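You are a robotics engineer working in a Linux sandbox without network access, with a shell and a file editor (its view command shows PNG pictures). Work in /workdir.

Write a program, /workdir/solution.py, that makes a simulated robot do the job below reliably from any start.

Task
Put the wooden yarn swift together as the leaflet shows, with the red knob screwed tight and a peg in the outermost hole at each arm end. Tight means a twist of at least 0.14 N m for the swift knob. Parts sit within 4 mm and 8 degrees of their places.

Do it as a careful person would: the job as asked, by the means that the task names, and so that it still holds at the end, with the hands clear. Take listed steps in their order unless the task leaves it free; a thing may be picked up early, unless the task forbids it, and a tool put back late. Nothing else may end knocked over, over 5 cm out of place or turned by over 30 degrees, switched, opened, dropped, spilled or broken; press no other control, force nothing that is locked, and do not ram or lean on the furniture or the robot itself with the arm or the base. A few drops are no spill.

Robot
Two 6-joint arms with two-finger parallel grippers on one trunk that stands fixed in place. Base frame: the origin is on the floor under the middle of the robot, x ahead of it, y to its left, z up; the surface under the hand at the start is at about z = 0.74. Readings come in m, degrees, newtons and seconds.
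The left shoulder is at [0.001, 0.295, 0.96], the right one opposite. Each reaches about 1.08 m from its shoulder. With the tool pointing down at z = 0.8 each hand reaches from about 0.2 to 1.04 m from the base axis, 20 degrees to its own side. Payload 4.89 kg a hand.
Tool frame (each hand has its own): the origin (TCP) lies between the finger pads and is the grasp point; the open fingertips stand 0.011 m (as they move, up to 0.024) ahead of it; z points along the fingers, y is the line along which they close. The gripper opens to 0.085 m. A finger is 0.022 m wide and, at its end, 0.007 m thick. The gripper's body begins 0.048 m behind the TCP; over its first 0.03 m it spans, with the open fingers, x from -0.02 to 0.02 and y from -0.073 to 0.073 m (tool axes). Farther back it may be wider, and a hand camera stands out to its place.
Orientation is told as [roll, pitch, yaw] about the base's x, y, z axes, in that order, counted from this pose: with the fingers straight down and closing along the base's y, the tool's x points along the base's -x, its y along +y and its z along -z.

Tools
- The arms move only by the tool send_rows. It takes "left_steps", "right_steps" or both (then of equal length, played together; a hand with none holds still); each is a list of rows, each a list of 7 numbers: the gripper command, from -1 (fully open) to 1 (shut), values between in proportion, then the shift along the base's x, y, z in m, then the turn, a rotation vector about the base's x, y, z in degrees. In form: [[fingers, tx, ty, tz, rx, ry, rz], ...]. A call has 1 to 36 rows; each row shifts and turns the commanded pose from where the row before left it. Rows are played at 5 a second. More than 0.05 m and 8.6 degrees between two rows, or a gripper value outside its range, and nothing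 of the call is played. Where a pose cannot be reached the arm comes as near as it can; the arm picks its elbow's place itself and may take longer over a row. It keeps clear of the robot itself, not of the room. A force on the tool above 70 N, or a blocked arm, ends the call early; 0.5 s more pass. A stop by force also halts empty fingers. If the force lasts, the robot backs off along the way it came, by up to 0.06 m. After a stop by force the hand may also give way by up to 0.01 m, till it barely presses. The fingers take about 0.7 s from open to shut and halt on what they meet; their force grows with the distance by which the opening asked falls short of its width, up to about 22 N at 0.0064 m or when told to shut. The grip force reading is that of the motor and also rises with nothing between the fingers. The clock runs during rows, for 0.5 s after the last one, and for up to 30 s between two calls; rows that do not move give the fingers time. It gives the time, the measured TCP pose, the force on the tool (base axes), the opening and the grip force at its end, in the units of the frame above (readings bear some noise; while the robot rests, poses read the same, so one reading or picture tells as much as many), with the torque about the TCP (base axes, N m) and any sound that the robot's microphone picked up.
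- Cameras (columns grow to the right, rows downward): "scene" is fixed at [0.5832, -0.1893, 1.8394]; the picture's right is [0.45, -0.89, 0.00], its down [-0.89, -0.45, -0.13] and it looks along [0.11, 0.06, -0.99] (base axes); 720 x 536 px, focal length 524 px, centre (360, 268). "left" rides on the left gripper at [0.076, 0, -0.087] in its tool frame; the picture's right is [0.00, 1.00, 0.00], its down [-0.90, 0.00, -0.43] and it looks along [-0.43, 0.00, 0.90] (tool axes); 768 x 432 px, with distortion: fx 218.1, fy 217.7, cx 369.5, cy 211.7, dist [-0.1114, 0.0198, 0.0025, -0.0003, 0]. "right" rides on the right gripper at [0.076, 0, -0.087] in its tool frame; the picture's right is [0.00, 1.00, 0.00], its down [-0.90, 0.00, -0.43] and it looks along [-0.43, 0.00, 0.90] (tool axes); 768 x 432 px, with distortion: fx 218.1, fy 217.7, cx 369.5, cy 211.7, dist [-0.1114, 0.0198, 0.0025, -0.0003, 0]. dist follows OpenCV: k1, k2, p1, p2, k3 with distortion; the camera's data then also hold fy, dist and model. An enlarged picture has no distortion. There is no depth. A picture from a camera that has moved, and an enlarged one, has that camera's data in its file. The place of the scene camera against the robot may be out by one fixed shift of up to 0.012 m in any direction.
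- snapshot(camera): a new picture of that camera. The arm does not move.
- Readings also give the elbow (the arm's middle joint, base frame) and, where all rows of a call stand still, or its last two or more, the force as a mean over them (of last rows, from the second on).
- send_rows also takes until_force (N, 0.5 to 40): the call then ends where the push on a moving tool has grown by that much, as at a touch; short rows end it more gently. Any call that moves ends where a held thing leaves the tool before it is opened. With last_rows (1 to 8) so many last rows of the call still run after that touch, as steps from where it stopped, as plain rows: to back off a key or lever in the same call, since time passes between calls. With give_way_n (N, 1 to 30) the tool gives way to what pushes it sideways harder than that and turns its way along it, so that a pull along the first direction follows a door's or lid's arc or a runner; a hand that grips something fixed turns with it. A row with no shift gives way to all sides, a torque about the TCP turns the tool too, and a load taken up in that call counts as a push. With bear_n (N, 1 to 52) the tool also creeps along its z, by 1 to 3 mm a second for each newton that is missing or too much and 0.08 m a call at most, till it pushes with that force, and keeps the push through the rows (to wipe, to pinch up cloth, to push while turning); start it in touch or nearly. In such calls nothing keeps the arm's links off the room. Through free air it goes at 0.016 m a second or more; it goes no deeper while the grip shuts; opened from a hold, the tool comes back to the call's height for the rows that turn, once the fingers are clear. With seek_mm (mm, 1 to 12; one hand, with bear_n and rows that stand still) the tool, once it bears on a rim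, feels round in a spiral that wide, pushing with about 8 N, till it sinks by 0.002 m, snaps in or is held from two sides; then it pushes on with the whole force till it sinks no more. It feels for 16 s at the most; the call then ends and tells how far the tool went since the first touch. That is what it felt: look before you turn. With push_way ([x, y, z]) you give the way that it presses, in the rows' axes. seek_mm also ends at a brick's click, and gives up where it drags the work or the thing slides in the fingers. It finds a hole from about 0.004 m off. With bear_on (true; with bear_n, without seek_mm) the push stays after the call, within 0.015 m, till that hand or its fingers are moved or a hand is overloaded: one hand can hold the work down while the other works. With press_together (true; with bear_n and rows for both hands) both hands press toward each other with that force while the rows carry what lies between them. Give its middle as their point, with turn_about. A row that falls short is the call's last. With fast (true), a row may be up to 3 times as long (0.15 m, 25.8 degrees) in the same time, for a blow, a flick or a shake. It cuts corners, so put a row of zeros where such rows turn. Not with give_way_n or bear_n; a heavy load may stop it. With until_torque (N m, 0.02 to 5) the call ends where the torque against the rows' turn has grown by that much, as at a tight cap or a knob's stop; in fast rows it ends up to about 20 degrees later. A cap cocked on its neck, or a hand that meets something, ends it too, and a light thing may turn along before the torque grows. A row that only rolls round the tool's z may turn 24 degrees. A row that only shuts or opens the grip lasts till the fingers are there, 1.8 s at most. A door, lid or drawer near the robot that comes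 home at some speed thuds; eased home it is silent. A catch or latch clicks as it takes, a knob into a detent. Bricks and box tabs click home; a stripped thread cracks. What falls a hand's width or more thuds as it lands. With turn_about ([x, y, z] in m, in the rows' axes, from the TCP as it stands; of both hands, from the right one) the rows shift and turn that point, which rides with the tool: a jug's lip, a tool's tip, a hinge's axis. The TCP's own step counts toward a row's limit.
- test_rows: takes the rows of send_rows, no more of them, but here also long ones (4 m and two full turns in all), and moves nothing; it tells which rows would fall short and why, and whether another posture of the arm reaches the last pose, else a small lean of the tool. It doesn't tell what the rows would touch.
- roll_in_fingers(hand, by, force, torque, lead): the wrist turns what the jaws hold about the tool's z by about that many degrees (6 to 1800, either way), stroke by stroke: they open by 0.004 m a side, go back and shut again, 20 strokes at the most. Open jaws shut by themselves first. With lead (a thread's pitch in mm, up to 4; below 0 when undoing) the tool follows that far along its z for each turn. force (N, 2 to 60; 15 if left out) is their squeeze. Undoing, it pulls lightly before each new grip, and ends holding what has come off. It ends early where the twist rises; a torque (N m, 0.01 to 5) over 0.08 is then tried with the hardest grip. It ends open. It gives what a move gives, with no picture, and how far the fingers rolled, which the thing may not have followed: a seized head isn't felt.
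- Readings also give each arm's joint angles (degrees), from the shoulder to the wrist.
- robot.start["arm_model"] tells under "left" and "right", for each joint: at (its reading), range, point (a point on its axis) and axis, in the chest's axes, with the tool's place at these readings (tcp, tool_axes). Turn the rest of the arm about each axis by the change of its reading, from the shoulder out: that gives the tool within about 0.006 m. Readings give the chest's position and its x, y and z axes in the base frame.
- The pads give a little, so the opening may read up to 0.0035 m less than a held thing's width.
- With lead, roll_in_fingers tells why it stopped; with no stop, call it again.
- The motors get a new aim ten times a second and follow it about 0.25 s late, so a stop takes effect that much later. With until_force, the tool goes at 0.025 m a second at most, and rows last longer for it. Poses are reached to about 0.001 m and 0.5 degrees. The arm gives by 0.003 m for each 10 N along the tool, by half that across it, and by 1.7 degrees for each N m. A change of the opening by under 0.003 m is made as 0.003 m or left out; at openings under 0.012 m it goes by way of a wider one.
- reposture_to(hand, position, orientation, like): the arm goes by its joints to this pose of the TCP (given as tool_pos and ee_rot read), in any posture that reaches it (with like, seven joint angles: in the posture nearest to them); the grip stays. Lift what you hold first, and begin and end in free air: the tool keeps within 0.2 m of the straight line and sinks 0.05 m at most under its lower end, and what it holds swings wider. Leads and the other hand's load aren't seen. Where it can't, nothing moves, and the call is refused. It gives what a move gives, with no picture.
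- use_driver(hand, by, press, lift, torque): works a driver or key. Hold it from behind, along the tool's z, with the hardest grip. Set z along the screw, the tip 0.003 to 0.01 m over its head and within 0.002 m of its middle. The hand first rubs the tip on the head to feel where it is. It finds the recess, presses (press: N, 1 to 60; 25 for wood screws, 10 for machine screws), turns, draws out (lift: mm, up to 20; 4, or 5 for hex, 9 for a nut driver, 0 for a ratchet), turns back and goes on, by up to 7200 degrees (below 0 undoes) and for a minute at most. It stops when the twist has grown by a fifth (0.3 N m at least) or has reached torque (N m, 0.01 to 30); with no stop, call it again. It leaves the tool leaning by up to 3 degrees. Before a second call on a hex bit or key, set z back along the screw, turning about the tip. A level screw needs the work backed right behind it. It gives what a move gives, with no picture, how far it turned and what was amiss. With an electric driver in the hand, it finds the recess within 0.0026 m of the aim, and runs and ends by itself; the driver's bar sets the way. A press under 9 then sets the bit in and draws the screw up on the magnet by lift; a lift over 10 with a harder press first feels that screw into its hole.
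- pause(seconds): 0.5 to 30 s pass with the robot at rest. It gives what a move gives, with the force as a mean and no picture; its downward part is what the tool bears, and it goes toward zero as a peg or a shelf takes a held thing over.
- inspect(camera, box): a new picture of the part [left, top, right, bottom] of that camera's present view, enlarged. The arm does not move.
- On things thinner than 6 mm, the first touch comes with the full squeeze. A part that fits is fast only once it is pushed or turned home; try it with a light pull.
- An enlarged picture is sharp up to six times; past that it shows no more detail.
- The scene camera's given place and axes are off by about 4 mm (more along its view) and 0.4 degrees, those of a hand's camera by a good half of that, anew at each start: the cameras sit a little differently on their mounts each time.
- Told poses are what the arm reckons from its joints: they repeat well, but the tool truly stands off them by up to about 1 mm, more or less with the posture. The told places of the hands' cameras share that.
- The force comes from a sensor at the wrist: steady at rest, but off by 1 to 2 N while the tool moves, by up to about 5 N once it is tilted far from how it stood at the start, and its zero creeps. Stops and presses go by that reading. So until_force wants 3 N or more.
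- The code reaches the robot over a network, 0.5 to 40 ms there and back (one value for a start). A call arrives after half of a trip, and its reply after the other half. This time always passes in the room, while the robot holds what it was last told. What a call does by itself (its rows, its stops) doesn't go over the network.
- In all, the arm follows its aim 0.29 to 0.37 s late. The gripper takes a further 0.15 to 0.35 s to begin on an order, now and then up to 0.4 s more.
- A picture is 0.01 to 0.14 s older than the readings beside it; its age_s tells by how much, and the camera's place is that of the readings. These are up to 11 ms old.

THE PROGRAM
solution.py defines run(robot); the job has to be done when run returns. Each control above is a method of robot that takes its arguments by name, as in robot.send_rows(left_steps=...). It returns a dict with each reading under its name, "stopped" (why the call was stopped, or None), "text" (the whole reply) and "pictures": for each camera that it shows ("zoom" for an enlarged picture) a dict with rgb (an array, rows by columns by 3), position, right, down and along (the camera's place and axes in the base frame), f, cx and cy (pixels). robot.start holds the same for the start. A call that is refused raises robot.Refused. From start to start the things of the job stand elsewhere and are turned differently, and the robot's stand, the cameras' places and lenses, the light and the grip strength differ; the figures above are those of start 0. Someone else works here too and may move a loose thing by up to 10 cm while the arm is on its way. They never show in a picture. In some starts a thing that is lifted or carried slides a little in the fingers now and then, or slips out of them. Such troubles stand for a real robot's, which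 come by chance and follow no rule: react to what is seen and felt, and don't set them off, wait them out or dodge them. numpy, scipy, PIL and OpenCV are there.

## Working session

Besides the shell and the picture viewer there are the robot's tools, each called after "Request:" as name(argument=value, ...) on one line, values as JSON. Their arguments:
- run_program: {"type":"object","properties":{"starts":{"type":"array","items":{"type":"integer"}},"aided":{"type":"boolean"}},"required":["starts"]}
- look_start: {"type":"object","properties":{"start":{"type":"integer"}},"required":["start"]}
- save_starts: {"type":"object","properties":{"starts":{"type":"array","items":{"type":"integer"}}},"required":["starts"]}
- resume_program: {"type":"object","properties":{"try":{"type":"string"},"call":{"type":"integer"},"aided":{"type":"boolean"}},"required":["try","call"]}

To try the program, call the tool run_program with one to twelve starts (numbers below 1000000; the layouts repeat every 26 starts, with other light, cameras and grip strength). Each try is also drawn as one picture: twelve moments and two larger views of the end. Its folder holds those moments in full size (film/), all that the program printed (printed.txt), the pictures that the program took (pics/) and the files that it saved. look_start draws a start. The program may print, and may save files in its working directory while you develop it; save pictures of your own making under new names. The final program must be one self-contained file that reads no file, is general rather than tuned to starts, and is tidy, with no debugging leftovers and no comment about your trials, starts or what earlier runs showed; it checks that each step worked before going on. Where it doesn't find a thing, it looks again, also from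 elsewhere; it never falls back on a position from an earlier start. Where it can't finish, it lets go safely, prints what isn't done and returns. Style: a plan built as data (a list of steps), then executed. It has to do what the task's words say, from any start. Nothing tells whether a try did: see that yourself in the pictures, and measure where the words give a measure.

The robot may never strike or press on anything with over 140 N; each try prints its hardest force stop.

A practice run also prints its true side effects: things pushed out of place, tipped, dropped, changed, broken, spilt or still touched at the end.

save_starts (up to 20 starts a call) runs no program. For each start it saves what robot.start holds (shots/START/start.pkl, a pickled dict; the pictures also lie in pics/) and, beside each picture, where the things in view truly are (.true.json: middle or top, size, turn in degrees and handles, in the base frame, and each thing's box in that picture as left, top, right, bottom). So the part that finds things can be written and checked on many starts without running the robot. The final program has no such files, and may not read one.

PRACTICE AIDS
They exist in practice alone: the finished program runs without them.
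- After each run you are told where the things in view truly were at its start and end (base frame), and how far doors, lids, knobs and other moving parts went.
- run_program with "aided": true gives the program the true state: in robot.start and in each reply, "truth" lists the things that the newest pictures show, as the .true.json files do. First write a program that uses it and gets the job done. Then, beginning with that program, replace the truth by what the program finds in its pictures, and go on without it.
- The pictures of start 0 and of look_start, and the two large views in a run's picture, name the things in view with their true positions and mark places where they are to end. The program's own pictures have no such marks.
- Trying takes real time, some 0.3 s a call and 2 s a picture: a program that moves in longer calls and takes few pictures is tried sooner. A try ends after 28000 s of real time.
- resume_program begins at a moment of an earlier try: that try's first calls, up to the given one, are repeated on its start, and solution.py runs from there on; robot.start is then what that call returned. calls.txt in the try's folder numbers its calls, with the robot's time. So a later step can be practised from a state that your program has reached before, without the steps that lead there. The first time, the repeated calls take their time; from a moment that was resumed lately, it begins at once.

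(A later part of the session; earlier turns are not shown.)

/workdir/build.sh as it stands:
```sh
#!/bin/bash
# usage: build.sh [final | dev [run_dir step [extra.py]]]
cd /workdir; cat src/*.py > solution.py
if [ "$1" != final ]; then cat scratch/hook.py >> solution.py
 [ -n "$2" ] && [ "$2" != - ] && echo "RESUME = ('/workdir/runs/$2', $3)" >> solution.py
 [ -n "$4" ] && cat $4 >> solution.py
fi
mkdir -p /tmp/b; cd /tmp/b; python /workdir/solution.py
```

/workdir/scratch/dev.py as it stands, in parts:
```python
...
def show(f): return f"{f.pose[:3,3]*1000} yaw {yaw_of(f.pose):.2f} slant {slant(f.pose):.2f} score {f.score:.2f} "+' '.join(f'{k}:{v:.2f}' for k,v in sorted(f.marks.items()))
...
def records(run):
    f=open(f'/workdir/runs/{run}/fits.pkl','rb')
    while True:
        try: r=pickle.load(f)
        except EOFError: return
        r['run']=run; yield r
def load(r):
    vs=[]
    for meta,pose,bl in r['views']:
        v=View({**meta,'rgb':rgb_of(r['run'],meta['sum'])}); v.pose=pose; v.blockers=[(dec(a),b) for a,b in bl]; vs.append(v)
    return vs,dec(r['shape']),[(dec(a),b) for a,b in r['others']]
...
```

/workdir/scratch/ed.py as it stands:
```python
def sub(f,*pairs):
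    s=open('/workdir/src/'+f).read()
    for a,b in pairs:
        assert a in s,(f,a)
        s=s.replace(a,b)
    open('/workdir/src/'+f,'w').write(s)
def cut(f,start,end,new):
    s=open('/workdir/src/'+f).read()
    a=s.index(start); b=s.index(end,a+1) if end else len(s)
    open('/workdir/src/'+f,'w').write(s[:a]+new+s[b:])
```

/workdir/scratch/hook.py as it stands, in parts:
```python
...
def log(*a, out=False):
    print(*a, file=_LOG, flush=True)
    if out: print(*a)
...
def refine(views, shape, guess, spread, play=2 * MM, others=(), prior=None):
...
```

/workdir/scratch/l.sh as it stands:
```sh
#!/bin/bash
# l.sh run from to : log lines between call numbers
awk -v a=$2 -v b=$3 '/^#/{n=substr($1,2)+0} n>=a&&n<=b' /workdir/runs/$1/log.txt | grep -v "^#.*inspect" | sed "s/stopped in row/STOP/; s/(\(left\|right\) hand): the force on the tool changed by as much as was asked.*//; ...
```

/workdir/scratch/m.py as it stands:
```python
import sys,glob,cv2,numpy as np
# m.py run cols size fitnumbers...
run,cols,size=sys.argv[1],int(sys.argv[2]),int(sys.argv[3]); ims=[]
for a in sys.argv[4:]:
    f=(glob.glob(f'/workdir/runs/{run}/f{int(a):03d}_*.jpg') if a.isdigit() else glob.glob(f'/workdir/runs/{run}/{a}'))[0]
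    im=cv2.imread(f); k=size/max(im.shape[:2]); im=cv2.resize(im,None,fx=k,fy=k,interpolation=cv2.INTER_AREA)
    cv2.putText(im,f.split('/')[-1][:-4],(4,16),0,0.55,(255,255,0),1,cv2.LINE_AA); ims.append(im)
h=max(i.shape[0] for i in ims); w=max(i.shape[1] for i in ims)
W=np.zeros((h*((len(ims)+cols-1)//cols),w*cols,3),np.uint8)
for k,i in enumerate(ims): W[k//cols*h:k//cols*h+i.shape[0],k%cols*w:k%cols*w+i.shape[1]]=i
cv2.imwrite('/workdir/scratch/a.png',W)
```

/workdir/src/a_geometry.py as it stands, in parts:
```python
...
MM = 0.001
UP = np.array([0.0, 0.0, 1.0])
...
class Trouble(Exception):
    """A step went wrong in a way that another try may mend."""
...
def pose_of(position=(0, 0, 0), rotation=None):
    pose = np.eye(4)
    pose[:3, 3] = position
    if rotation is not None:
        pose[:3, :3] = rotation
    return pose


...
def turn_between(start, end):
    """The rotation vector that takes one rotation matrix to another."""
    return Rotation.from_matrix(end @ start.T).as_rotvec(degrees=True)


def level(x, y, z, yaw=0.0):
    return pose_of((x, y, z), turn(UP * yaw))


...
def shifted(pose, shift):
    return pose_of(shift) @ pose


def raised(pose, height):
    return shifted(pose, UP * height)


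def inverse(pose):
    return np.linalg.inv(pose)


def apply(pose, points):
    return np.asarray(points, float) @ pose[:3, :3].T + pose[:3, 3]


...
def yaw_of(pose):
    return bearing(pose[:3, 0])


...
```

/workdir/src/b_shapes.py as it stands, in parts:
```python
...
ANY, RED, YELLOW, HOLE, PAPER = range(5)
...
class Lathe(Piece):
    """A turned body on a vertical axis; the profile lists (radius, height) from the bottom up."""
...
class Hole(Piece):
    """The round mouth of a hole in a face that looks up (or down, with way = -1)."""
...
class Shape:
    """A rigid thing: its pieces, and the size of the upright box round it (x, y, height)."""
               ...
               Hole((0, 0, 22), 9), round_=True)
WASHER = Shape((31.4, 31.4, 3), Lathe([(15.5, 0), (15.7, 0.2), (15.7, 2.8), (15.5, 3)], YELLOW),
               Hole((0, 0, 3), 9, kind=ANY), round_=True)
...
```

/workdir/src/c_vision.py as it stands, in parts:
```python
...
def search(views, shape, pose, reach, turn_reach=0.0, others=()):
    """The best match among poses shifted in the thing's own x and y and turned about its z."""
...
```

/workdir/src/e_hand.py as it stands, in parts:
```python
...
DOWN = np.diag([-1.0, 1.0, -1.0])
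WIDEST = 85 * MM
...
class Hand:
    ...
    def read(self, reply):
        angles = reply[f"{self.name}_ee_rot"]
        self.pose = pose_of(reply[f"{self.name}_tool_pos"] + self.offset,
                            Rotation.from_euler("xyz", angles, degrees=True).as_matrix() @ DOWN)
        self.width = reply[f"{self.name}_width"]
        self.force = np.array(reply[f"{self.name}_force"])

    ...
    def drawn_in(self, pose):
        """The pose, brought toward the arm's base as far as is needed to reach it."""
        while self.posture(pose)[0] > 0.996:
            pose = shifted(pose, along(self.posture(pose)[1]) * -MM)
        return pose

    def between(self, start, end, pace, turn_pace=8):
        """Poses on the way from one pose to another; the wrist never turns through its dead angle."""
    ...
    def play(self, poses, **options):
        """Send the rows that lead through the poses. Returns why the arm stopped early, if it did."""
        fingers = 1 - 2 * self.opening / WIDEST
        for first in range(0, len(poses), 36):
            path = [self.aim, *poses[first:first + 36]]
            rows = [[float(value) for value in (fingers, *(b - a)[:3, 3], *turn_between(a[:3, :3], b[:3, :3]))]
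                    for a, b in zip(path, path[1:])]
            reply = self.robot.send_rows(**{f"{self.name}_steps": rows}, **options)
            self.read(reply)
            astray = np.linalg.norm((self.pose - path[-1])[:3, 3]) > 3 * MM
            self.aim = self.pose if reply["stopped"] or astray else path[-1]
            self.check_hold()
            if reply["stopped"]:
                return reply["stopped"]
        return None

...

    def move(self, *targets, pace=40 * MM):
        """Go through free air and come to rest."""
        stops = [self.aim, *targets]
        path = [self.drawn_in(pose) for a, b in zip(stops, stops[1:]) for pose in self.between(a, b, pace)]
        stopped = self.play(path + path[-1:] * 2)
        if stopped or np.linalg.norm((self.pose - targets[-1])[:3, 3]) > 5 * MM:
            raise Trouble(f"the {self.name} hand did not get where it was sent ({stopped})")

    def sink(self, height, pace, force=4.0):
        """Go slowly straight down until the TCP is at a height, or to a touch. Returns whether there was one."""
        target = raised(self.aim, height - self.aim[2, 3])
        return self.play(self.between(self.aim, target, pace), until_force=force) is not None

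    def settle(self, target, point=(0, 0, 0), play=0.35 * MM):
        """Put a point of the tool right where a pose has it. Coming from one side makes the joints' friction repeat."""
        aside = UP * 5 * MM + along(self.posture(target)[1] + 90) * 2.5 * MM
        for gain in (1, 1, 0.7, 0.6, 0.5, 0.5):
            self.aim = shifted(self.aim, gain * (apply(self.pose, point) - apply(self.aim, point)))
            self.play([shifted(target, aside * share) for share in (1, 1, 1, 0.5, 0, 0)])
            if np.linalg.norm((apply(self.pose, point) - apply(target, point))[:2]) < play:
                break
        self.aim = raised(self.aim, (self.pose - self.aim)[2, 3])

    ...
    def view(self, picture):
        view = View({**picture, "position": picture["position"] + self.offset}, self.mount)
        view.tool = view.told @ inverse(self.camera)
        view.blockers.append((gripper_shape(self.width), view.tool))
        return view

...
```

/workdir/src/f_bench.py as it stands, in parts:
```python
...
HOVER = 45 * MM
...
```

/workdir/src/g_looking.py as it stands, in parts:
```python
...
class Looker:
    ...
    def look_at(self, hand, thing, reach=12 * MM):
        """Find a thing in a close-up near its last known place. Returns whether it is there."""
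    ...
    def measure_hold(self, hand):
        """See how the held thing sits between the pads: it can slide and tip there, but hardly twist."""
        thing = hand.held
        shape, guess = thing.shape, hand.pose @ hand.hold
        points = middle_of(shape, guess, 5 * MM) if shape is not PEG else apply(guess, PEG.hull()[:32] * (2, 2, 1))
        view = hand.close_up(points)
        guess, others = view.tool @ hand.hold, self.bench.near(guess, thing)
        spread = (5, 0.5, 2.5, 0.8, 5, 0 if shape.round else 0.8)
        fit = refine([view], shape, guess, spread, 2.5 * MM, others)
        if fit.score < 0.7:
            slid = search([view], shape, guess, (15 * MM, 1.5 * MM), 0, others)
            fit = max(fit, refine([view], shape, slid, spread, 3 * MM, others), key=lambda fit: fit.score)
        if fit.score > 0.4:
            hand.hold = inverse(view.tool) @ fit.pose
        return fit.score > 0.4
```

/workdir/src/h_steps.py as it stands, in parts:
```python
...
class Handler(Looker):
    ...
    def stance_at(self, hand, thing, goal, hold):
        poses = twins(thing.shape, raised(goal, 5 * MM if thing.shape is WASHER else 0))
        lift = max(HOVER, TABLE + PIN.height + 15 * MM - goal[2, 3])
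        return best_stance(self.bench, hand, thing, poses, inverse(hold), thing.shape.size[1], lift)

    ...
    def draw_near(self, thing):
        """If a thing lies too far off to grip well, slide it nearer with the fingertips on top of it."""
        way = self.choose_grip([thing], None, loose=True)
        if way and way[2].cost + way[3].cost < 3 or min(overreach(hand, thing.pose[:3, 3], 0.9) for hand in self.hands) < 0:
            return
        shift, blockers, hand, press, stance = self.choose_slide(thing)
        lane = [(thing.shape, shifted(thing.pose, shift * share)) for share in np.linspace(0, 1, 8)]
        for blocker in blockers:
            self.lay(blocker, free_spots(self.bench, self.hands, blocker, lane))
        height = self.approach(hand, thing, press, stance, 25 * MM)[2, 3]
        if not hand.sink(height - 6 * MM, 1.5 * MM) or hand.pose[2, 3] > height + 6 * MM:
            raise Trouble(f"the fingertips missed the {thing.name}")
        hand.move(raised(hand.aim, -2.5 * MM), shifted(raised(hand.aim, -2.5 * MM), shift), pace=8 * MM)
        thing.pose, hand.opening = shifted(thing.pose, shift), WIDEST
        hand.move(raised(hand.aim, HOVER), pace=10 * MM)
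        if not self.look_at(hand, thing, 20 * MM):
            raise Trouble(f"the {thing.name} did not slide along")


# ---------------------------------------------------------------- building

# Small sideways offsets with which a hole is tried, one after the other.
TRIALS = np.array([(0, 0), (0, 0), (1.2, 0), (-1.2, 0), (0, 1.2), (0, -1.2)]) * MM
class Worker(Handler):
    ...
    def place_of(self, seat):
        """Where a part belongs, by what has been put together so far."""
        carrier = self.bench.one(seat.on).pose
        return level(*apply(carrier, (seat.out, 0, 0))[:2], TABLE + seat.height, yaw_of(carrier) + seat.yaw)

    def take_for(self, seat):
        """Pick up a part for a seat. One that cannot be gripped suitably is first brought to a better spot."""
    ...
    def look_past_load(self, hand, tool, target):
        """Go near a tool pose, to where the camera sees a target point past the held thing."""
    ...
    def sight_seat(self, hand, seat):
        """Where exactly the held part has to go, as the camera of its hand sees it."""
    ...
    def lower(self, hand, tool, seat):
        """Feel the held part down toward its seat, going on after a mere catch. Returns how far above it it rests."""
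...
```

View /workdir/start0/pics/000_scene.png

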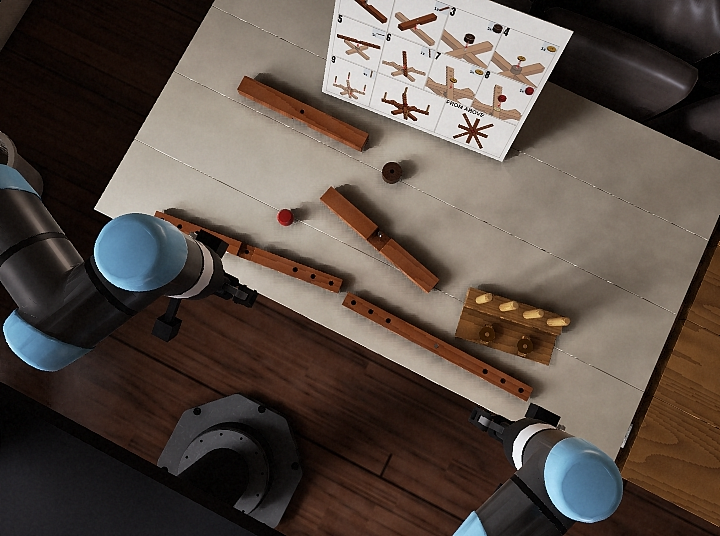

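```bash
cd /workdir && python scratch/m.py 023_start4 2 600 55 56 'film/10*' 'film/11*'
```

```text
(no output)
```

View /workdir/scratch/a.png

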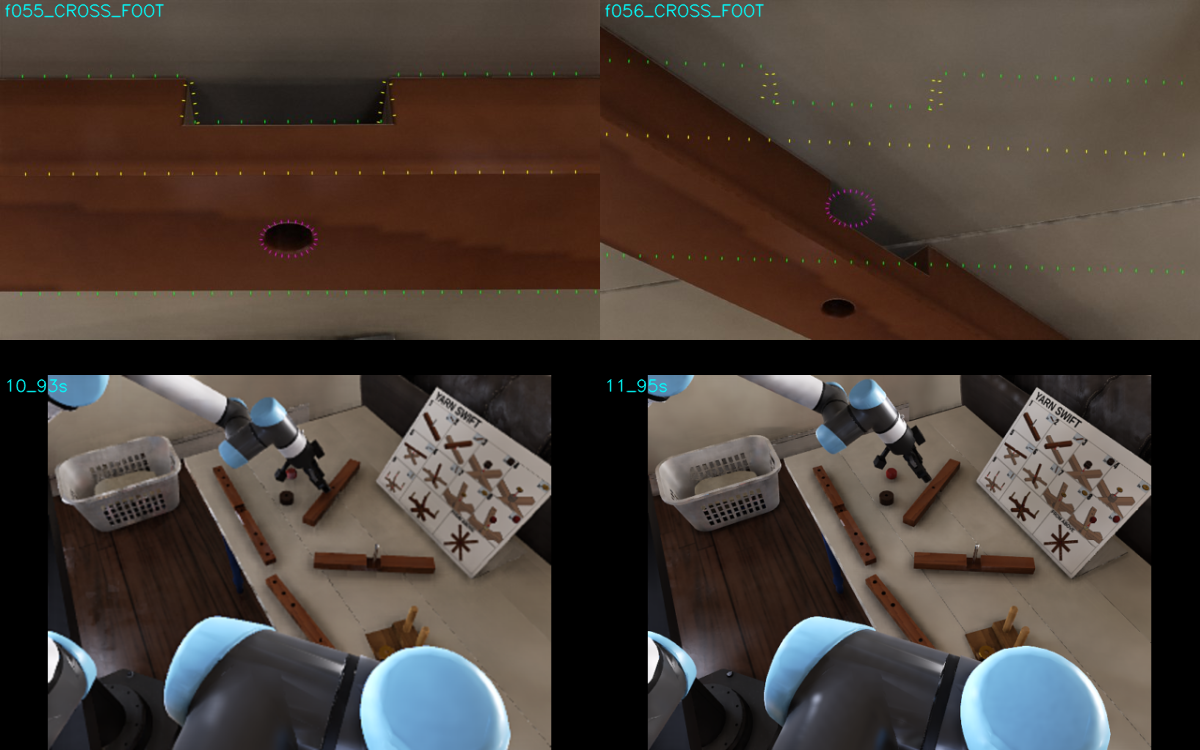

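```bash
cd /workdir && cat > /tmp/e.py <<'EOF'
exec(open('/workdir/scratch/ed.py').read())
cut('h_steps.py', "        hand.move(raised(hand.aim, -2.5 * MM), shifted(", "\n\n# ---------------------------------------------------------------- building", '''        hand.press([hand.aim] * 8 + hand.between(hand.aim, shifted(hand.aim, shift), 6 * MM), 9)
        thing.pose, hand.opening = shifted(thing.pose, shift), WIDEST
        hand.move(raised(hand.aim, HOVER), pace=10 * MM)
        if not self.look_at(hand, thing, 20 * MM):
            raise Trouble(f"the {thing.name} did not slide along")
''')
sub('e_hand.py', ("    def settle(self", '''    def press(self, poses, force):
        """Go through some poses while pressing straight down."""
        return self.play(poses, bear_n=force, push_way=[0, 0, -1])

    def settle(self'''))
EOF
python /tmp/e.py && ./build.sh dev 023_start4 2
```

```text
(no output)
```

Request:
resume_program(try="runs/023_start4", call=38)

```text
start 4: the program ran to its end; ended at 97 s after 10 calls; force stops 0; side effects: none; picture: runs/024_start4/film.png
truly, at the start (base frame, m): 
truly, at the end (base frame, m): 
== 2 gather the parts (call 38, t 0, real 0)
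Traceback (most recent call last):
  File "solution.py", line 1712, in run
    action(w, *details)
    ~~~~~~^^^^^^^^^^^^^
  File "solution.py", line 1555, in gather
    self.draw_near(self.bench.one(shape))
    ~~~~~~~~~~~~~~^^^^^^^^^^^^^^^^^^^^^^^
  File "solution.py", line 1434, in draw_near
    hand.move(raised(hand.aim, HOVER), pace=10 * MM)
    ~~~~~~~~~^^^^^^^^^^^^^^^^^^^^^^^^^^^^^^^^^^^^^^^
  File "solution.py", line 866, in move
    raise Trouble(f"the {self.name} hand did not get where it was sent ({stopped})")
<run_path>.Trouble: the left hand did not get where it was sent (None)
```

```bash
cd /workdir && scratch/l.sh 024_start4 44 60 400; python scratch/m.py 024_start4 2 600 'film/10*' 'film/11*'
```

```text
#44 t83.8 l 6r d[0.3 -0.6 0.1] -> [970.9 38.5 802.2] [-0.2, -31.8, -13.4] w60.5 F[1.2, 0.3, 0.3] T[-0.01, 0.16, -0.03] e40.7
#45 t85.7 l 6r d[-0.4 -0. -0. ] -> [970.3 38.7 801.9] [-0.2, -31.8, -13.4] w60.5 F[0.9, 0.2, 0.0] T[-0.01, 0.12, -0.02] e40.9
#46 t89.0 l 14r d[0. 0. -20.8] uf4.0 -> [969.8 38.5 786.7] [-0.2, -31.8, -13.5] w60.5 F[0.9, -0.5, 1.3] T[0.11, 0.12, 0.01] STOP 14 
#47 t94.6 l 25r d[-86.6 50. 0. ] {'bear_n': 9, 'push_way': [0, 0, -1]} -> [884.7 86.8 786.5] [-0.1, -32.6, -13.4] w60.8 F[4.7, -2.6, 9.2] T[0.03, 0.1, 0.0] e71.1
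#48 t96.6 l 7r d[0. 0. 45.] -> [883.1 87.5 826.2] [0.0, -32.1, -13.4] w85.1 F[1.0, 0.5, -0.4] T[-0.05, 0.1, -0.06] e71.2
Traceback (most recent call last):
 File "solution.py", line 1712, in run
 action(w, *details)
 ~~~~~~^^^^^^^^^^^^^
 File "solution.py", line 1555, in gather
 self.draw_near(self.bench.one(shape))
 ~~~~~~~~~~~~~~^^^^^^^^^^^^^^^^^^^^^^^
 File "solution.py", line 1434, in draw_near
 hand.move(raised(hand.aim, HOVER), pace=10 * MM)
 ~~~~~~~~~^^^^^^^^^^^^^^^^^^^^^^^^^^^^^^^^^^^^^^^
 File "solution.py", line 866, in move
 raise Trouble(f"the {self.name} hand did not get where it was sent ({stopped})")
<run_path>.Trouble: the left hand did not get where it was sent (None)
```

View /workdir/scratch/a.png

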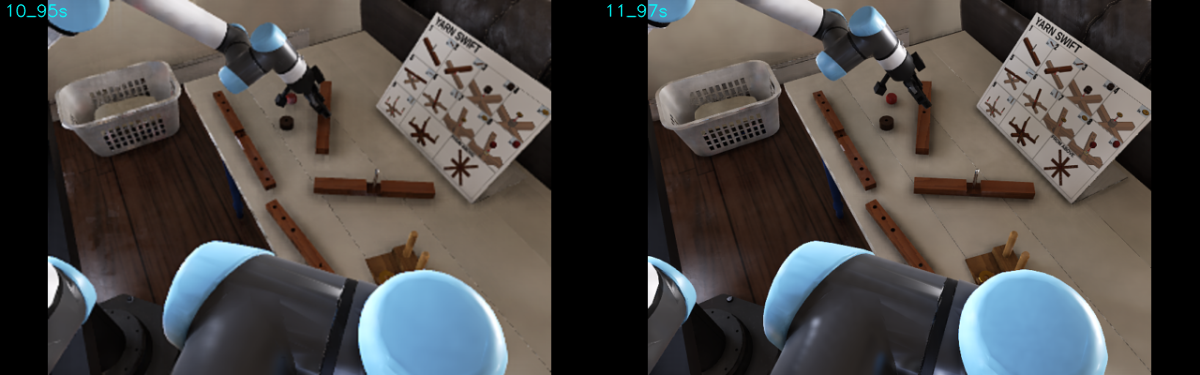

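```bash
cd /workdir && cat > /tmp/e.py <<'EOF'
exec(open('/workdir/scratch/ed.py').read())
cut('e_hand.py', "    def move(self", "    def sink(self", '''    def move(self, *targets, pace=40 * MM):
        """Go through free air and come to rest."""
        for way in (targets, targets[-1:]):
            stops = [self.aim, *way]
            path = [self.drawn_in(pose) for a, b in zip(stops, stops[1:]) for pose in self.between(a, b, pace)]
            stopped = self.play(path + path[-1:] * 2)
            if stopped:
                break
            if np.linalg.norm((self.pose - path[-1])[:3, 3]) < 2.5 * MM:
                return
        raise Trouble(f"the {self.name} hand did not get where it was sent ({stopped})")

''')
sub('e_hand.py', ("path[-1])[:3, 3]) > 3 * MM", "path[-1])[:3, 3]) > 2.5 * MM"))
EOF
python /tmp/e.py && ./build.sh dev 023_start4 2
```

```text
(no output)
```

Request:
resume_program(try="runs/023_start4", call=38)

```text
start 4: the program ran to its end; ended at 344 s after 145 calls; force stops 0; side effects: swift washer1 is still touched; picture: runs/025_start4/film.png
truly, at the start (base frame, m): 
truly, at the end (base frame, m): swift foot with axle middle [0.755, -0.102, 0.781], turned 113.0 degrees; swift cross foot middle [0.754, -0.102, 0.752], turned 23.0 degrees; swift hub middle [0.755, -0.102, 0.775], turned -133.0 degrees; swift arm middle [0.638, 0.115, 0.749], turned 89.0 degrees; swift arm middle [0.622, -0.448, 0.749], turned -90.0 degrees; yarn peg middle [0.814, -0.418, 0.797], turned -100.0 degrees; yarn peg middle [0.805, -0.467, 0.797], turned -100.0 degrees; yarn peg middle [0.796, -0.516, 0.797], turned -100.0 degrees; yarn peg middle [0.787, -0.565, 0.797], turned -100.0 degrees; brass washer middle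 [0.756, -0.103, 0.837], turned -77.0 degrees; brass washer middle [0.732, -0.52, 0.755], turned -100.0 degrees; swift knob middle [0.835, 0.191, 0.753], turned 114.0 degrees; swift leaflet middle [1.149, -0.16, 0.873], turned -90.0 degrees; peg block middle [0.768, -0.486, 0.751], turned -100.0 degrees
== 2 gather the parts (call 38, t 0, real 0)
== 3 make room (call 48, t 94.5, real 16)
== 4 set out the foot with the pin (call 63, t 122.9, real 36)
== 5 lay the cross foot over it (call 79, t 150.3, real 55)
   LOWER left 0.2 of 71 CROSS_FOOT
== 6 put on the spacer (call 99, t 194.3, real 86)
   LOWER left 0.7 of 59 SPACER
== 7 put on the first washer (call 119, t 232.2, real 120)
   LOWER left 38.2 of 37 WASHER
   LOWER left 37.9 of 37 WASHER
   LOWER left 38.5 of 37 WASHER
   LOWER left 3.5 of 37 WASHER
   LOWER left 38.7 of 37 WASHER
   LOWER left 37.5 of 37 WASHER
Traceback (most recent call last):
  File "solution.py", line 1716, in run
    action(w, *details)
    ~~~~~~^^^^^^^^^^^^^
  File "solution.py", line 1580, in put_on
    self.let_go(hand, self.fit_on(hand, seat, seat.entry - 3.5 * MM))
                      ~~~~~~~~~~~^^^^^^^^^^^^^^^^^^^^^^^^^^^^^^^^^^^
  File "solution.py", line 1544, in fit_on
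    raise Trouble(f"the {thing.name} does not go into its place")
<run_path>.Trouble: the washer does not go into its place
```

```bash
cd /workdir && scratch/l.sh 025_start4 119 160 200
```

```text
 fit18 SPACER #119 [755. -102.3 764.8] yaw -27.2 sl 0.0 d[-0.5 0.1 0.8] score 0.84 body:0.87 hole:0.80
== 7 put on the first washer (call 119, t 232.2, real 120)
 GRIP 3.7s ('right', 'washer', 'cost', 0.0, (0.4), 'open', 45, '[746.2 -437.7 775. ] yaw 169.7 sl 0.0')
#120 t240.8 l 20r d[-255.2 622.8 214.4] -> [499.2 518.9 1049.9] [-0.1, 0.0, -0.2] w55.6 F[-0.4, -0.1, -0.5] T[-0.01, -0.06, -0.02] e110.2
#121 t244.7 r 14r d[246.2 242.3 -230. ] -> [746. -438.3 818.4] [0.1, -0.2, -10.5] w61.2 F[0.4, -0.2, 0.2] T[0.03, 0.06, 0.0] e89.4
 fit19 WASHER #122 [746.6 -439.3 753.8] yaw -10.3 sl 0.0 d[0.6 -0.6 -0.2] score 0.93 body:0.86 hole:1.00
#123 t246.6 r 6r d[0.6 -1. -8.4] -> [746.9 -438.6 810.6] [0.1, -0.2, -10.5] w45.2 F[0.2, -0.4, 0.4] T[0.07, 0.03, 0.0] e89.5
#124 t248.5 r 6r d[-0.3 -0.7 -0.6] -> [746.3 -439.4 809.5] [0.1, -0.2, -10.5] w45.2 F[0.1, 0.0, 0.7] T[0.0, 0.02, 0.0] e89.7
#125 t251.1 r 10r d[0. 0. -34.5] uf5 -> [746.7 -439.5 776. ] [0.1, -0.2, -10.5] w45.2 F[0.2, 0.1, 0.6] T[-0.01, 0.03, 0.0] e90.4
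#126 t253.0 r 1r d[0. 0. 0.] -> [746.7 -439.5 776.1] [0.1, -0.2, -10.5] w32.0 F[0.5, 0.2, 1.0] T[-0.01, 0.07, 0.01] e90.4
#127 t254.4 r 4r d[0. 0. 15.] -> [746.5 -439.6 790.1] [0.1, -0.2, -10.5] w32.0 F[0.3, 0.0, -0.3] T[-0.01, 0.04, -0.02] e90.1
#128 t259.2 r 19r d[52.2 346.3 69.4] -> [798.6 -93.5 859.6] [0.5, -0.4, 12.5] w32.0 F[0.2, -0.3, 0.1] T[0.04, 0.03, -0.01] e59.8
 fit20 WASHER #129 [797. -93.1 839.6] yaw 12.5 sl 0.7 d[-2.1 -0.3 2. ] score 0.89 body:0.88 hole:0.91
 HOLD True [2.1 0.1 20.1] [-0. 0.8 -0. ]
 fit21 GROUP #130 [753.3 -100.6 740.2] yaw -67.0 sl 0.0 d[0. 0.1 0.2] score 0.68 body:0.78 hole:0.16 pin:0.81 side:0.98
 fit22 PIN #130 [753.1 -100.6 740. ] yaw -67.0 sl 0.0 d[-0.3 -0. 0. ] score 0.88 pin:0.88
#131 t261.8 r 7r d[-44. -7.4 -2. ] -> [755. -101. 857.9] [0.1, -0.9, 12.5] w32.0 F[1.0, 0.3, 0.3] T[-0.04, 0.14, -0.01] e71.5
#132 t263.6 r 6r d[-0.2 0.6 -10.5] -> [755.3 -99.9 846.6] [0.1, -0.9, 12.5] w32.0 F[0.3, 0.1, 0.1] T[-0.01, 0.05, 0.0] e71.9
#133 t265.4 r 6r d[-0.5 -0.5 0.8] -> [754.4 -100.6 847.5] [0.2, -0.9, 12.5] w32.0 F[0.1, 0.3, 0.2] T[-0.04, 0.02, 0.0] e72.0
#134 t267.3 r 6r d[0.3 0.1 -0.1] -> [754.4 -100.2 847.6] [0.1, -0.9, 12.5] w32.0 F[0.3, 0.3, 0.0] T[-0.04, 0.05, -0.01] e72.0
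#135 t269.1 r 6r d[0.3 -0.1 -0.1] -> [755. -100.4 847.7] [0.1, -0.9, 12.5] w32.0 F[0.4, 0.2, 0.1] T[-0.04, 0.06, 0.0] e71.9
#136 t270.7 r 8r d[0. 0. -9.3] uf4.0 -> [754.9 -100.2 844.3] [0.1, -0.9, 12.5] w32.0 F[-0.4, -0.2, 1.1] T[-0.01, 0.02, 0.0] STOP 5 
 LOWER left 38.2 of 37 WASHER
#137 t272.4 r 5r d[-0.1 -0.2 13.1] -> [754.5 -100.4 857.5] [0.2, -0.9, 13.0] w32.0 F[0.2, 0.1, -0.1] T[-0.01, 0.03, -0.03] e71.5
#138 t274.6 r 6r d[44.1 10.1 0. ] -> [798.5 -91. 857.6] [0.2, -0.9, 13.0] w32.0 F[0.0, -0.3, -0.1] T[0.04, 0.01, 0.0] e60.2
 fit23 WASHER #139 [797.4 -91. 837.3] yaw 13.0 sl 0.2 d[0. -0. -0.] score 0.93 body:0.88 hole:0.98
 HOLD True [2.1 0.1 20.1] [-0. 1.1 0. ]
 fit24 GROUP #140 [753.4 -100.7 740.2] yaw -67.0 sl 0.0 d[0.1 -0.1 0.2] score 0.68 body:0.75 hole:0.23 pin:0.75 side:0.97
 fit25 PIN #140 [753.2 -100.7 740. ] yaw -67.0 sl 0.0 d[-0.2 0. 0. ] score 0.82 pin:0.82
#141 t277.2 r 7r d[-44.1 -10.2 0. ] -> [754.7 -100.7 857.8] [0.2, -0.9, 13.0] w32.0 F[0.5, -0.1, -0.1] T[0.03, 0.08, -0.01] e71.5
#142 t279.1 r 6r d[0.2 0.2 -10.4] -> [755.6 -101.2 847.2] [0.2, -0.9, 13.0] w32.0 F[0.3, 0.0, 0.3] T[-0.01, 0.04, 0.0] e71.9
#143 t280.9 r 6r d[-0.7 0.7 0.2] -> [754.5 -99.4 847.4] [0.2, -0.9, 13.0] w32.0 F[0.3, -0.3, 0.4] T[0.05, 0.06, -0.01] e71.9
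#144 t282.7 r 6r d[0.3 -0.8 0. ] -> [754.9 -100.4 847.6] [0.2, -0.9, 13.0] w32.0 F[0.4, 0.2, 0.2] T[-0.02, 0.06, -0.01] e72.0
#145 t284.5 r 8r d[0. 0. -9.2] uf4.0 -> [754.7 -100.4 844. ] [0.1, -0.9, 13.0] w32.0 F[-0.2, -0.2, 0.9] T[0.0, 0.04, 0.01] STOP 6 
 LOWER left 37.9 of 37 WASHER
#146 t286.2 r 5r d[0.1 -0. 13.4] -> [754.6 -100.4 857.5] [-0.2, -1.3, 13.0] w32.0 F[0.3, -0.1, -0.4] T[0.02, 0.05, -0.01] e71.8
#147 t288.4 r 6r d[44.1 10.1 0. ] -> [798.4 -90.5 857.2] [-0.2, -1.3, 13.0] w32.0 F[-0.1, -0.2, 0.0] T[0.02, 0.0, -0.01] e60.6
 fit26 WASHER #148 [797.2 -90.7 837.3] yaw 13.0 sl 0.5 d[0. -0. -0.] score 0.91 body:0.89 hole:0.93
 HOLD True [2.1 0.1 20.1] [0. 1.7 -0. ]
 fit27 GROUP #149 [753.4 -100.9 740.1] yaw -67.0 sl 0.0 d[-0. -0.1 0.1] score 0.70 body:0.69 hole:0.35 pin:0.81 side:0.95
 fit28 PIN #149 [753.2 -100.9 740. ] yaw -67.0 sl 0.0 d[-0.1 -0. 0. ] score 0.87 pin:0.87
#150 t291.0 r 7r d[-43. -10.3 0. ] -> [755.9 -100.9 858. ] [-0.1, -2.1, 13.0] w32.0 F[0.8, 0.0, 0.1] T[0.01, 0.11, 0.01] e72.4
#151 t292.8 r 6r d[-0.2 0.3 -10.5] -> [755.4 -100.7 847.3] [-0.1, -2.1, 13.0] w32.0 F[0.3, -0.3, 0.2] T[0.05, 0.05, 0.0] e73.0
#152 t294.4 r 8r d[0. 0. -8.8] uf4.0 -> [755.7 -100.7 844.7] [-0.1, -2.0, 13.0] w32.0 F[-0.1, 0.1, 1.0] T[-0.01, 0.02, 0.01] STOP 5 
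 LOWER left 38.5 of 37 WASHER
#153 t296.1 r 5r d[0.2 0. 12.8] -> [755.7 -100.4 857.2] [0.2, -1.7, 13.0] w32.0 F[0.1, -0.2, -0.2] T[0.03, 0.03, -0.01] e72.1
#154 t298.3 r 6r d[42.8 10.1 0. ] -> [798.4 -91. 857.6] [0.2, -1.7, 13.0] w32.0 F[-0.1, -0.1, -0.2] T[0.01, 0.0, 0.0] e61.2
 fit29 WASHER #155 [797.3 -90.7 837.4] yaw 13.0 sl 1.6 d[-0. 0. 0.] score 0.92 body:0.88 hole:0.96
 HOLD True [2.1 0.1 20.1] [-0. 3.3 0. ]
 fit30 GROUP #156 [753.2 -100.6 740.2] yaw -67.1 sl 0.0 d[-0.1 0.2 0.2] score 0.66 body:0.81 hole:0.10 pin:0.80 side:0.95
 fit31 PIN #156 [752.9 -100.6 740. ] yaw -67.1 sl 0.0 d[-0.3 0. 0. ] score 0.89 pin:0.89
#157 t300.9 r 7r d[-46.1 -10. 0. ] -> [752.3 -100.5 857.9] [0.3, -3.2, 13.0] w32.0 F[0.5, 0.3, 0.1] T[-0.04, 0.07, 0.0] e74.4
#158 t302.8 r 6r d[0.4 -0.1 -10.4] -> [753. -100.8 847. ] [0.3, -3.2, 13.0] w32.0 F[0.3, 0.3, 0.3] T[-0.04, 0.06, 0.0] e74.7
#159 t304.6 r 6r d[-0.3 0.2 0.5] -> [752.6 -100.5 847.1] [0.3, -3.2, 13.0] w32.0 F[0.4, 0.2, 0.6] T[-0.04, 0.08, 0.0] e74.8
#160 t306.8 r 8r d[0. 0. -8.6] uf4.0 -> [752.7 -100.4 838.5] [0.3, -3.1, 13.0] w32.0 F[0.4, -0.1, 0.6] T[-0.01, 0.05, 0.0] e75.1
```

```bash
cd /workdir && python scratch/m.py 025_start4 2 760 19 20 21 22; grep -n "HOLD" runs/025_start4/log.txt; cat scratch/dev.py
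```

```text
35:   HOLD True [36.   0.3 26.1] [ 0.2 -0.2  0.3]
58:   HOLD True [35.1  0.1 26.1] [-0.1 -0.   0. ]
80:   HOLD True [35.2  0.3 26.1] [0.3 0.6 0.3]
107:   HOLD True [ 0.8  0.2 25.9] [0.4 0.8 0. ]
138:   HOLD True [ 2.1  0.1 20.1] [-0.   0.8 -0. ]
153:   HOLD True [ 2.1  0.1 20.1] [-0.   1.1  0. ]
167:   HOLD True [ 2.1  0.1 20.1] [ 0.   1.7 -0. ]
179:   HOLD True [ 2.1  0.1 20.1] [-0.   3.3  0. ]
195:   HOLD True [ 2.1  0.1 20. ] [-0.1  3.9  0. ]
211:   HOLD True [ 2.1  0.1 20.1] [-0.2  4.6  0. ]
import sys,glob,json,time,pickle
import numpy as np
from PIL import Image
for f in sorted(glob.glob('/workdir/src/*.py')): exec(compile(open(f).read(),f,'exec'))
np.set_printoptions(precision=2,suppress=True,linewidth=170)
def pic(path):
    d=json.load(open(path.replace('.png','.json')))
    for k in ('position','right','down','along','dist'):
        if k in d: d[k]=np.array(d[k],float)
    d['rgb']=np.array(Image.open(path).convert('RGB')); return d
def draw(view,items,others=(),scale=1):
    im=cv2.resize(view.rgb.astype(np.uint8),None,fx=scale,fy=scale,interpolation=cv2.INTER_CUBIC)
    col=[(255,255,0),(0,255,0),(0,255,255),(255,0,255),(0,128,255)]
    for sh,pose in items:
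        e,px,n=view.edges(sh,pose,others)
        for p,q,k in zip(px,n,e.kinds):
            p=(p+0.5)*scale-0.5
            cv2.line(im,tuple((p*16).astype(int)),tuple(((p+q*3)*16).astype(int)),col[k],1,cv2.LINE_AA,4)
    return im
def sheet(ims,cols,out):
    h=max(i.shape[0] for i in ims); w=max(i.shape[1] for i in ims)
    W=np.zeros((h*((len(ims)+cols-1)//cols),w*cols,3),np.uint8)
    for k,i in enumerate(ims): W[k//cols*h:k//cols*h+i.shape[0],k%cols*w:k%cols*w+i.shape[1]]=i
    Image.fromarray(W).save(out)
def show(f): return f"{f.pose[:3,3]*1000} yaw {yaw_of(f.pose):.2f} slant {slant(f.pose):.2f} score {f.score:.2f} "+' '.join(f'{k}:{v:.2f}' for k,v in sorted(f.marks.items()))
def dec(e):
    if isinstance(e,str): return globals()[e]
    if isinstance(e,tuple): return gripper_shape(e[1])
    return group(np.eye(4),[(dec(a),b) for a,b in e])
_idx={}
def rgb_of(run,total):
    if run not in _idx:
        _idx[run]={int(np.array(Image.open(f).convert('RGB')).astype(np.int64).sum()):f for f in glob.glob(f'/workdir/runs/{run}/pics/*.png')}
    return np.array(Image.open(_idx[run][total]).convert('RGB'))
def records(run):
    f=open(f'/workdir/runs/{run}/fits.pkl','rb')
    while True:
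        try: r=pickle.load(f)
        except EOFError: return
        r['run']=run; yield r
def load(r):
    vs=[]
    for meta,pose,bl in r['views']:
        v=View({**meta,'rgb':rgb_of(r['run'],meta['sum'])}); v.pose=pose; v.blockers=[(dec(a),b) for a,b in bl]; vs.append(v)
    return vs,dec(r['shape']),[(dec(a),b) for a,b in r['others']]
def replay(r):
    vs,sh,ot=load(r); L=r['locate']
    return (locate(vs,sh,L['guess'],L['reach'],L['turn_reach'],L['height'],ot) if L else refine(vs,sh,r['guess'],r['spread'],r['play'],ot,r['prior'])),vs,sh,ot
```

View /workdir/scratch/a.png

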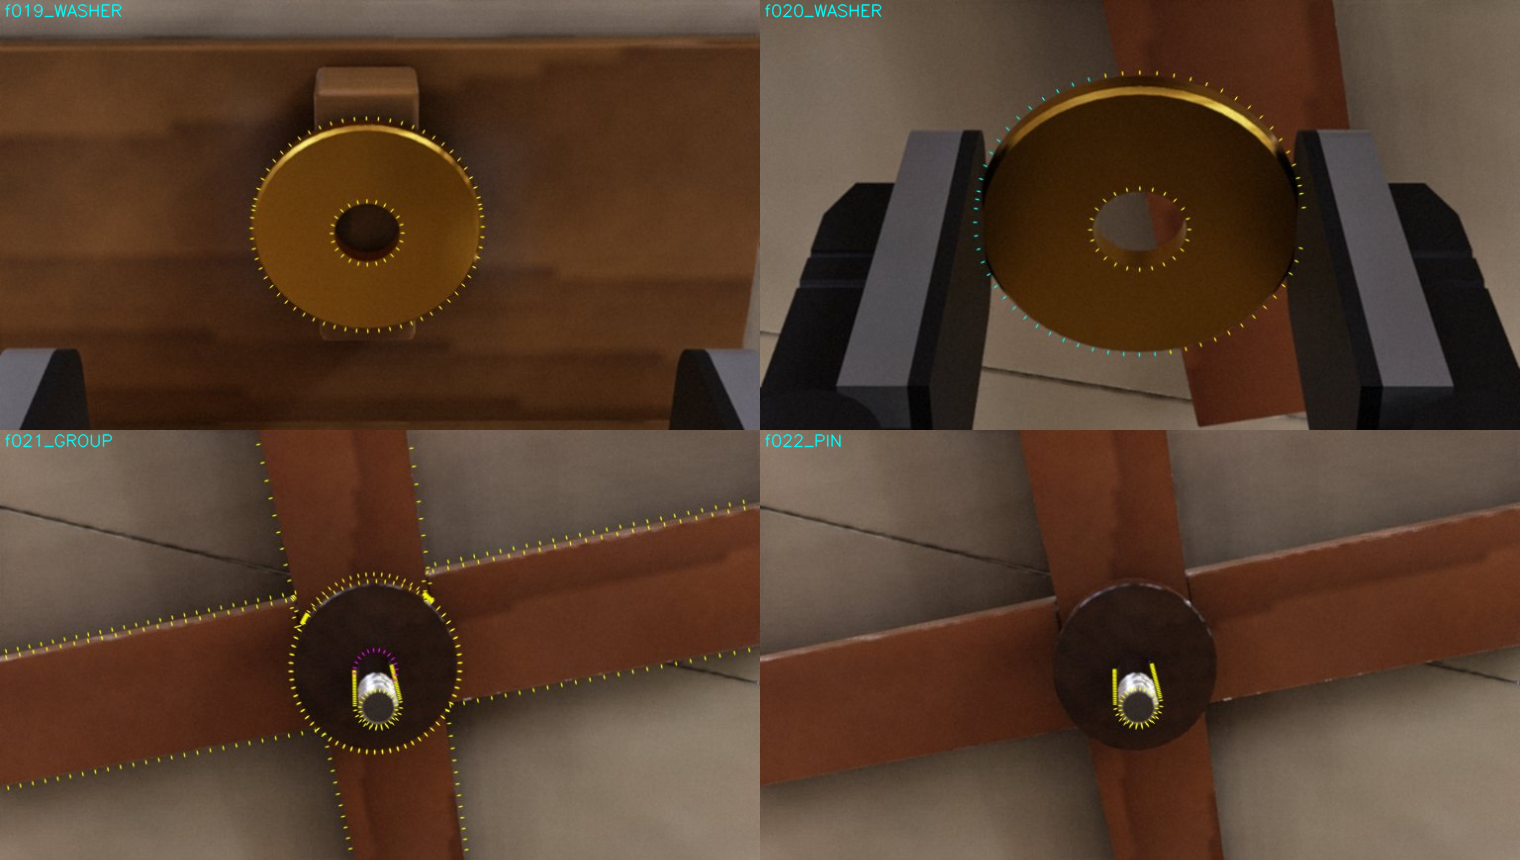

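```bash
cd /workdir && cat > scratch/t11.py <<'EOF'
exec(open('/workdir/scratch/dev.py').read())
R={r['n']:r for r in records('025_start4')}
def W(r,b,h=9): return Shape((2*r,2*r,3),Lathe([(r-b,0),(r,b),(r,3-b),(r-b,3)],YELLOW),Hole((0,0,3),h,kind=ANY),round_=True)
for n in (19,20,23,29):
  r=R[n]; vs,sh,ot=load(r)
  for rad,b in ((15.7,.2),(16,.2),(16,.5),(16,.8)):
    sh=W(rad,b)
    g=r['guess'] if n==19 else vs[0].blockers[0][1]@pose_of((0,0,.0222),DOWN)
    for zs in (2.5,0):
        f=refine(vs,sh,g,(5,5 if n==19 else .5,zs,0 if n==19 else .8,0 if n==19 else 5,0),2.5*MM,ot)
        h=inverse(vs[0].blockers[0][1])@f.pose
        print(n,rad,b,zs,show(f),'hold',h[:3,3]*1000,turn_between(DOWN,h[:3,:3]))
EOF
python scratch/t11.py
```

```text
19 15.7 0.2 2.5 [ 746.81 -439.29  753.51] yaw -10.29 slant 0.00 score 0.93 body:0.86 hole:1.00 hold [-0.36 -1.07 65.03] [ 0.03  0.1  -0.18]
19 15.7 0.2 0 [ 746.5  -439.24  754.  ] yaw -10.29 slant 0.00 score 0.92 body:0.85 hole:1.00 hold [-0.04 -1.07 64.53] [ 0.03  0.1  -0.18]
19 16 0.2 2.5 [ 747.12 -439.36  752.58] yaw -10.29 slant 0.00 score 0.95 body:0.90 hole:1.00 hold [-0.68 -1.08 65.96] [ 0.03  0.1  -0.18]
19 16 0.2 0 [ 746.48 -439.24  754.  ] yaw -10.29 slant 0.00 score 0.90 body:0.79 hole:1.00 hold [-0.03 -1.08 64.53] [ 0.03  0.1  -0.18]
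19 16 0.5 2.5 [ 747.65 -439.45  752.02] yaw -10.29 slant 0.00 score 1.00 body:1.00 hole:1.00 hold [-1.21 -1.07 66.52] [ 0.03  0.1  -0.18]
19 16 0.5 0 [ 746.43 -439.24  754.  ] yaw -10.29 slant 0.00 score 0.89 body:0.78 hole:1.00 hold [ 0.02 -1.09 64.53] [ 0.03  0.1  -0.18]
19 16 0.8 2.5 [ 747.16 -439.35  752.96] yaw -10.29 slant 0.00 score 1.00 body:1.00 hole:1.00 hold [-0.71 -1.07 65.57] [ 0.03  0.1  -0.18]
19 16 0.8 0 [ 746.52 -439.26  754.  ] yaw -10.29 slant 0.00 score 0.92 body:0.84 hole:1.00 hold [-0.07 -1.09 64.53] [ 0.03  0.1  -0.18]
20 15.7 0.2 2.5 [796.98 -93.1  839.59] yaw 12.52 slant 0.66 score 0.89 body:0.88 hole:0.91 hold [ 2.08  0.13 20.11] [ 0.    0.84 -0.  ]
20 15.7 0.2 0 [798.53 -92.78 837.51] yaw 12.50 slant 1.62 score 0.91 body:0.91 hole:0.90 hold [ 0.51  0.09 22.2 ] [-0.03 -1.16 -0.  ]
20 16 0.2 2.5 [798.34 -92.76 837.7 ] yaw 12.52 slant 0.54 score 0.91 body:0.91 hole:0.90 hold [ 0.69  0.15 22.01] [0.04 0.69 0.  ]
20 16 0.2 0 [798.48 -92.74 837.51] yaw 12.51 slant 0.44 score 0.91 body:0.91 hole:0.90 hold [ 0.55  0.14 22.2 ] [ 0.05  0.47 -0.  ]
20 16 0.5 2.5 [798.07 -92.84 838.15] yaw 12.51 slant 0.63 score 0.91 body:0.91 hole:0.90 hold [ 0.97  0.14 21.56] [ 0.05 -0.08  0.  ]
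20 16 0.5 0 [798.55 -92.79 837.51] yaw 12.51 slant 1.11 score 0.90 body:0.89 hole:0.90 hold [ 0.49  0.07 22.2 ] [ 0.05 -0.65 -0.  ]
20 16 0.8 2.5 [797.79 -92.92 838.6 ] yaw 12.50 slant 1.28 score 0.91 body:0.91 hole:0.91 hold [ 1.25  0.12 21.1 ] [ 0.03 -0.82 -0.  ]
20 16 0.8 0 [798.6  -92.78 837.51] yaw 12.49 slant 2.28 score 0.90 body:0.89 hole:0.90 hold [ 0.44  0.07 22.2 ] [-0.01 -1.85 -0.  ]
23 15.7 0.2 2.5 [797.46 -91.01 837.19] yaw 13.01 slant 0.16 score 0.93 body:0.88 hole:0.98 hold [ 1.98  0.11 20.23] [0.01 0.97 0.  ]
23 15.7 0.2 0 [798.96 -90.72 835.24] yaw 13.01 slant 1.70 score 0.92 body:0.86 hole:0.98 hold [ 0.48  0.06 22.2 ] [-0.05 -0.76  0.  ]
23 16 0.2 2.5 [798.78 -90.67 835.37] yaw 13.01 slant 0.14 score 0.91 body:0.90 hole:0.91 hold [ 0.65  0.14 22.07] [ 0.02  0.9  -0.  ]
23 16 0.2 0 [798.88 -90.66 835.24] yaw 13.01 slant 0.22 score 0.91 body:0.90 hole:0.91 hold [ 0.55  0.13 22.2 ] [ 0.03  0.75 -0.  ]
23 16 0.5 2.5 [798.5  -90.75 835.83] yaw 13.01 slant 0.81 score 0.92 body:0.89 hole:0.94 hold [ 0.93  0.13 21.61] [0.03 0.12 0.  ]
23 16 0.5 0 [798.95 -90.71 835.24] yaw 13.01 slant 1.32 score 0.93 body:0.91 hole:0.95 hold [ 0.49  0.07 22.2 ] [ 0.06 -0.39 -0.  ]
23 16 0.8 2.5 [798.23 -90.83 836.28] yaw 13.01 slant 1.53 score 0.94 body:0.89 hole:0.98 hold [ 1.21  0.11 21.15] [ 0.  -0.6  0. ]
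23 16 0.8 0 [799.02 -90.72 835.24] yaw 13.01 slant 2.43 score 0.94 body:0.89 hole:0.98 hold [ 0.42  0.04 22.2 ] [-0.05 -1.49  0.  ]
29 15.7 0.2 2.5 [797.41 -90.73 837.3 ] yaw 13.00 slant 1.53 score 0.91 body:0.86 hole:0.96 hold [ 1.97  0.12 20.23] [-0.    3.19  0.  ]
29 15.7 0.2 0 [798.91 -90.42 835.37] yaw 12.99 slant 0.31 score 0.91 body:0.91 hole:0.92 hold [ 0.5   0.07 22.2 ] [-0.01  1.47  0.  ]
29 16 0.2 2.5 [798.88 -90.37 835.34] yaw 13.00 slant 1.32 score 0.94 body:0.95 hole:0.93 hold [ 0.52  0.12 22.23] [-0.02  2.97  0.  ]
29 16 0.2 0 [798.86 -90.37 835.37] yaw 13.00 slant 1.35 score 0.94 body:0.95 hole:0.93 hold [ 0.54  0.12 22.2 ] [-0.  3. -0.]
29 16 0.5 2.5 [798.52 -90.46 835.89] yaw 12.99 slant 0.62 score 0.94 body:0.93 hole:0.95 hold [ 0.87  0.12 21.67] [0.02 2.27 0.  ]
29 16 0.5 0 [798.92 -90.4  835.37] yaw 12.99 slant 0.24 score 0.94 body:0.93 hole:0.95 hold [ 0.49  0.09 22.2 ] [ 0.04  1.83 -0.  ]
29 16 0.8 2.5 [798.24 -90.54 836.33] yaw 12.99 slant 0.23 score 0.93 body:0.91 hole:0.96 hold [ 1.16  0.11 21.22] [0.05 1.51 0.  ]
29 16 0.8 0 [798.98 -90.4  835.37] yaw 12.99 slant 1.08 score 0.92 body:0.91 hole:0.94 hold [ 0.43  0.07 22.2 ] [-0.04  0.63 -0.  ]
```

```bash
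cd /workdir && cat > /tmp/e.py <<'EOF'
exec(open('/workdir/scratch/ed.py').read())
sub('b_shapes.py', ("Shape((31.4, 31.4, 3), Lathe([(15.5, 0), (15.7, 0.2), (15.7, 2.8), (15.5, 3)], YELLOW)", "Shape((32, 32, 3), Lathe([(15.7, 0), (16, 0.3), (16, 2.7), (15.7, 3)], YELLOW)"))
cut('g_looking.py', "        spread = (5, 0.5, 2.5, 0.8, 5,", None, '''        spread = np.array([5, 0.5, 2.5, 0.8, 5, 0 if shape.round else 0.8])
        fit = refine([view], shape, guess, spread, 2.5 * MM, others)
        if fit.score < 0.7:
            slid = search([view], shape, guess, (15 * MM, 1.5 * MM), 0, others)
            fit = max(fit, refine([view], shape, slid, spread, 3 * MM, others), key=lambda fit: fit.score)
        if abs((inverse(guess) @ fit.pose)[2, 3]) < 1.5 * MM:
            fit = refine([view], shape, fit.pose, spread * (1, 1, 0, 1, 1, 1), 1.5 * MM, others, prior=guess)
        if fit.score > 0.4:
            hand.hold = inverse(view.tool) @ fit.pose
        return fit.score > 0.4
''')
EOF
python /tmp/e.py
cat > scratch/x_seek.py <<'EOF'
SEAT = PLAN[7][2]
PLAN = PLAN[:7]
def extra(w):
    seat = SEAT
    hand = w.take_for(seat); thing = hand.held
    for trial in ((2.0, 1.0), (-1, -2.5), (0, 0)):
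        stance = w.stance_at(hand, thing, w.place_of(seat), hand.hold)
        yaw, clear = yaw_of(stance.pose), seat.entry + 14 * MM
        goal = level(*w.place_of(seat)[:3, 3], yaw)
        mouth = goal[:3, 3] + UP * (seat.entry + seat.notch)
        w.look_past_load(hand, raised(goal, clear + seat.notch) @ inverse(hand.hold), mouth)
        w.measure_hold(hand)
        seen = w.sight_seat(hand, seat)
        tool = shifted(level(*seen[:3, 3], yaw), (trial[0] * MM, trial[1] * MM, 0)) @ inverse(hand.hold)
        hand.move(raised(tool, clear + seat.notch), pace=10 * MM)
        hand.settle(raised(tool, seat.entry + 4 * MM), apply(hand.hold, UP * seat.notch))
        if w.lower(hand, tool, seat) > seat.entry - 2 * MM:
            hand.play([hand.aim] * 3, bear_n=6, seek_mm=4, push_way=[0, 0, -1])
            log('left', (hand.pose - tool)[:3, 3] * 1000, out=True)
        hand.move(raised(hand.aim, (raised(tool, clear + seat.notch) - hand.aim)[2, 3]), pace=6 * MM)
EOF
./build.sh dev 025_start4 7 scratch/x_seek.py
```

```text
(no output)
```

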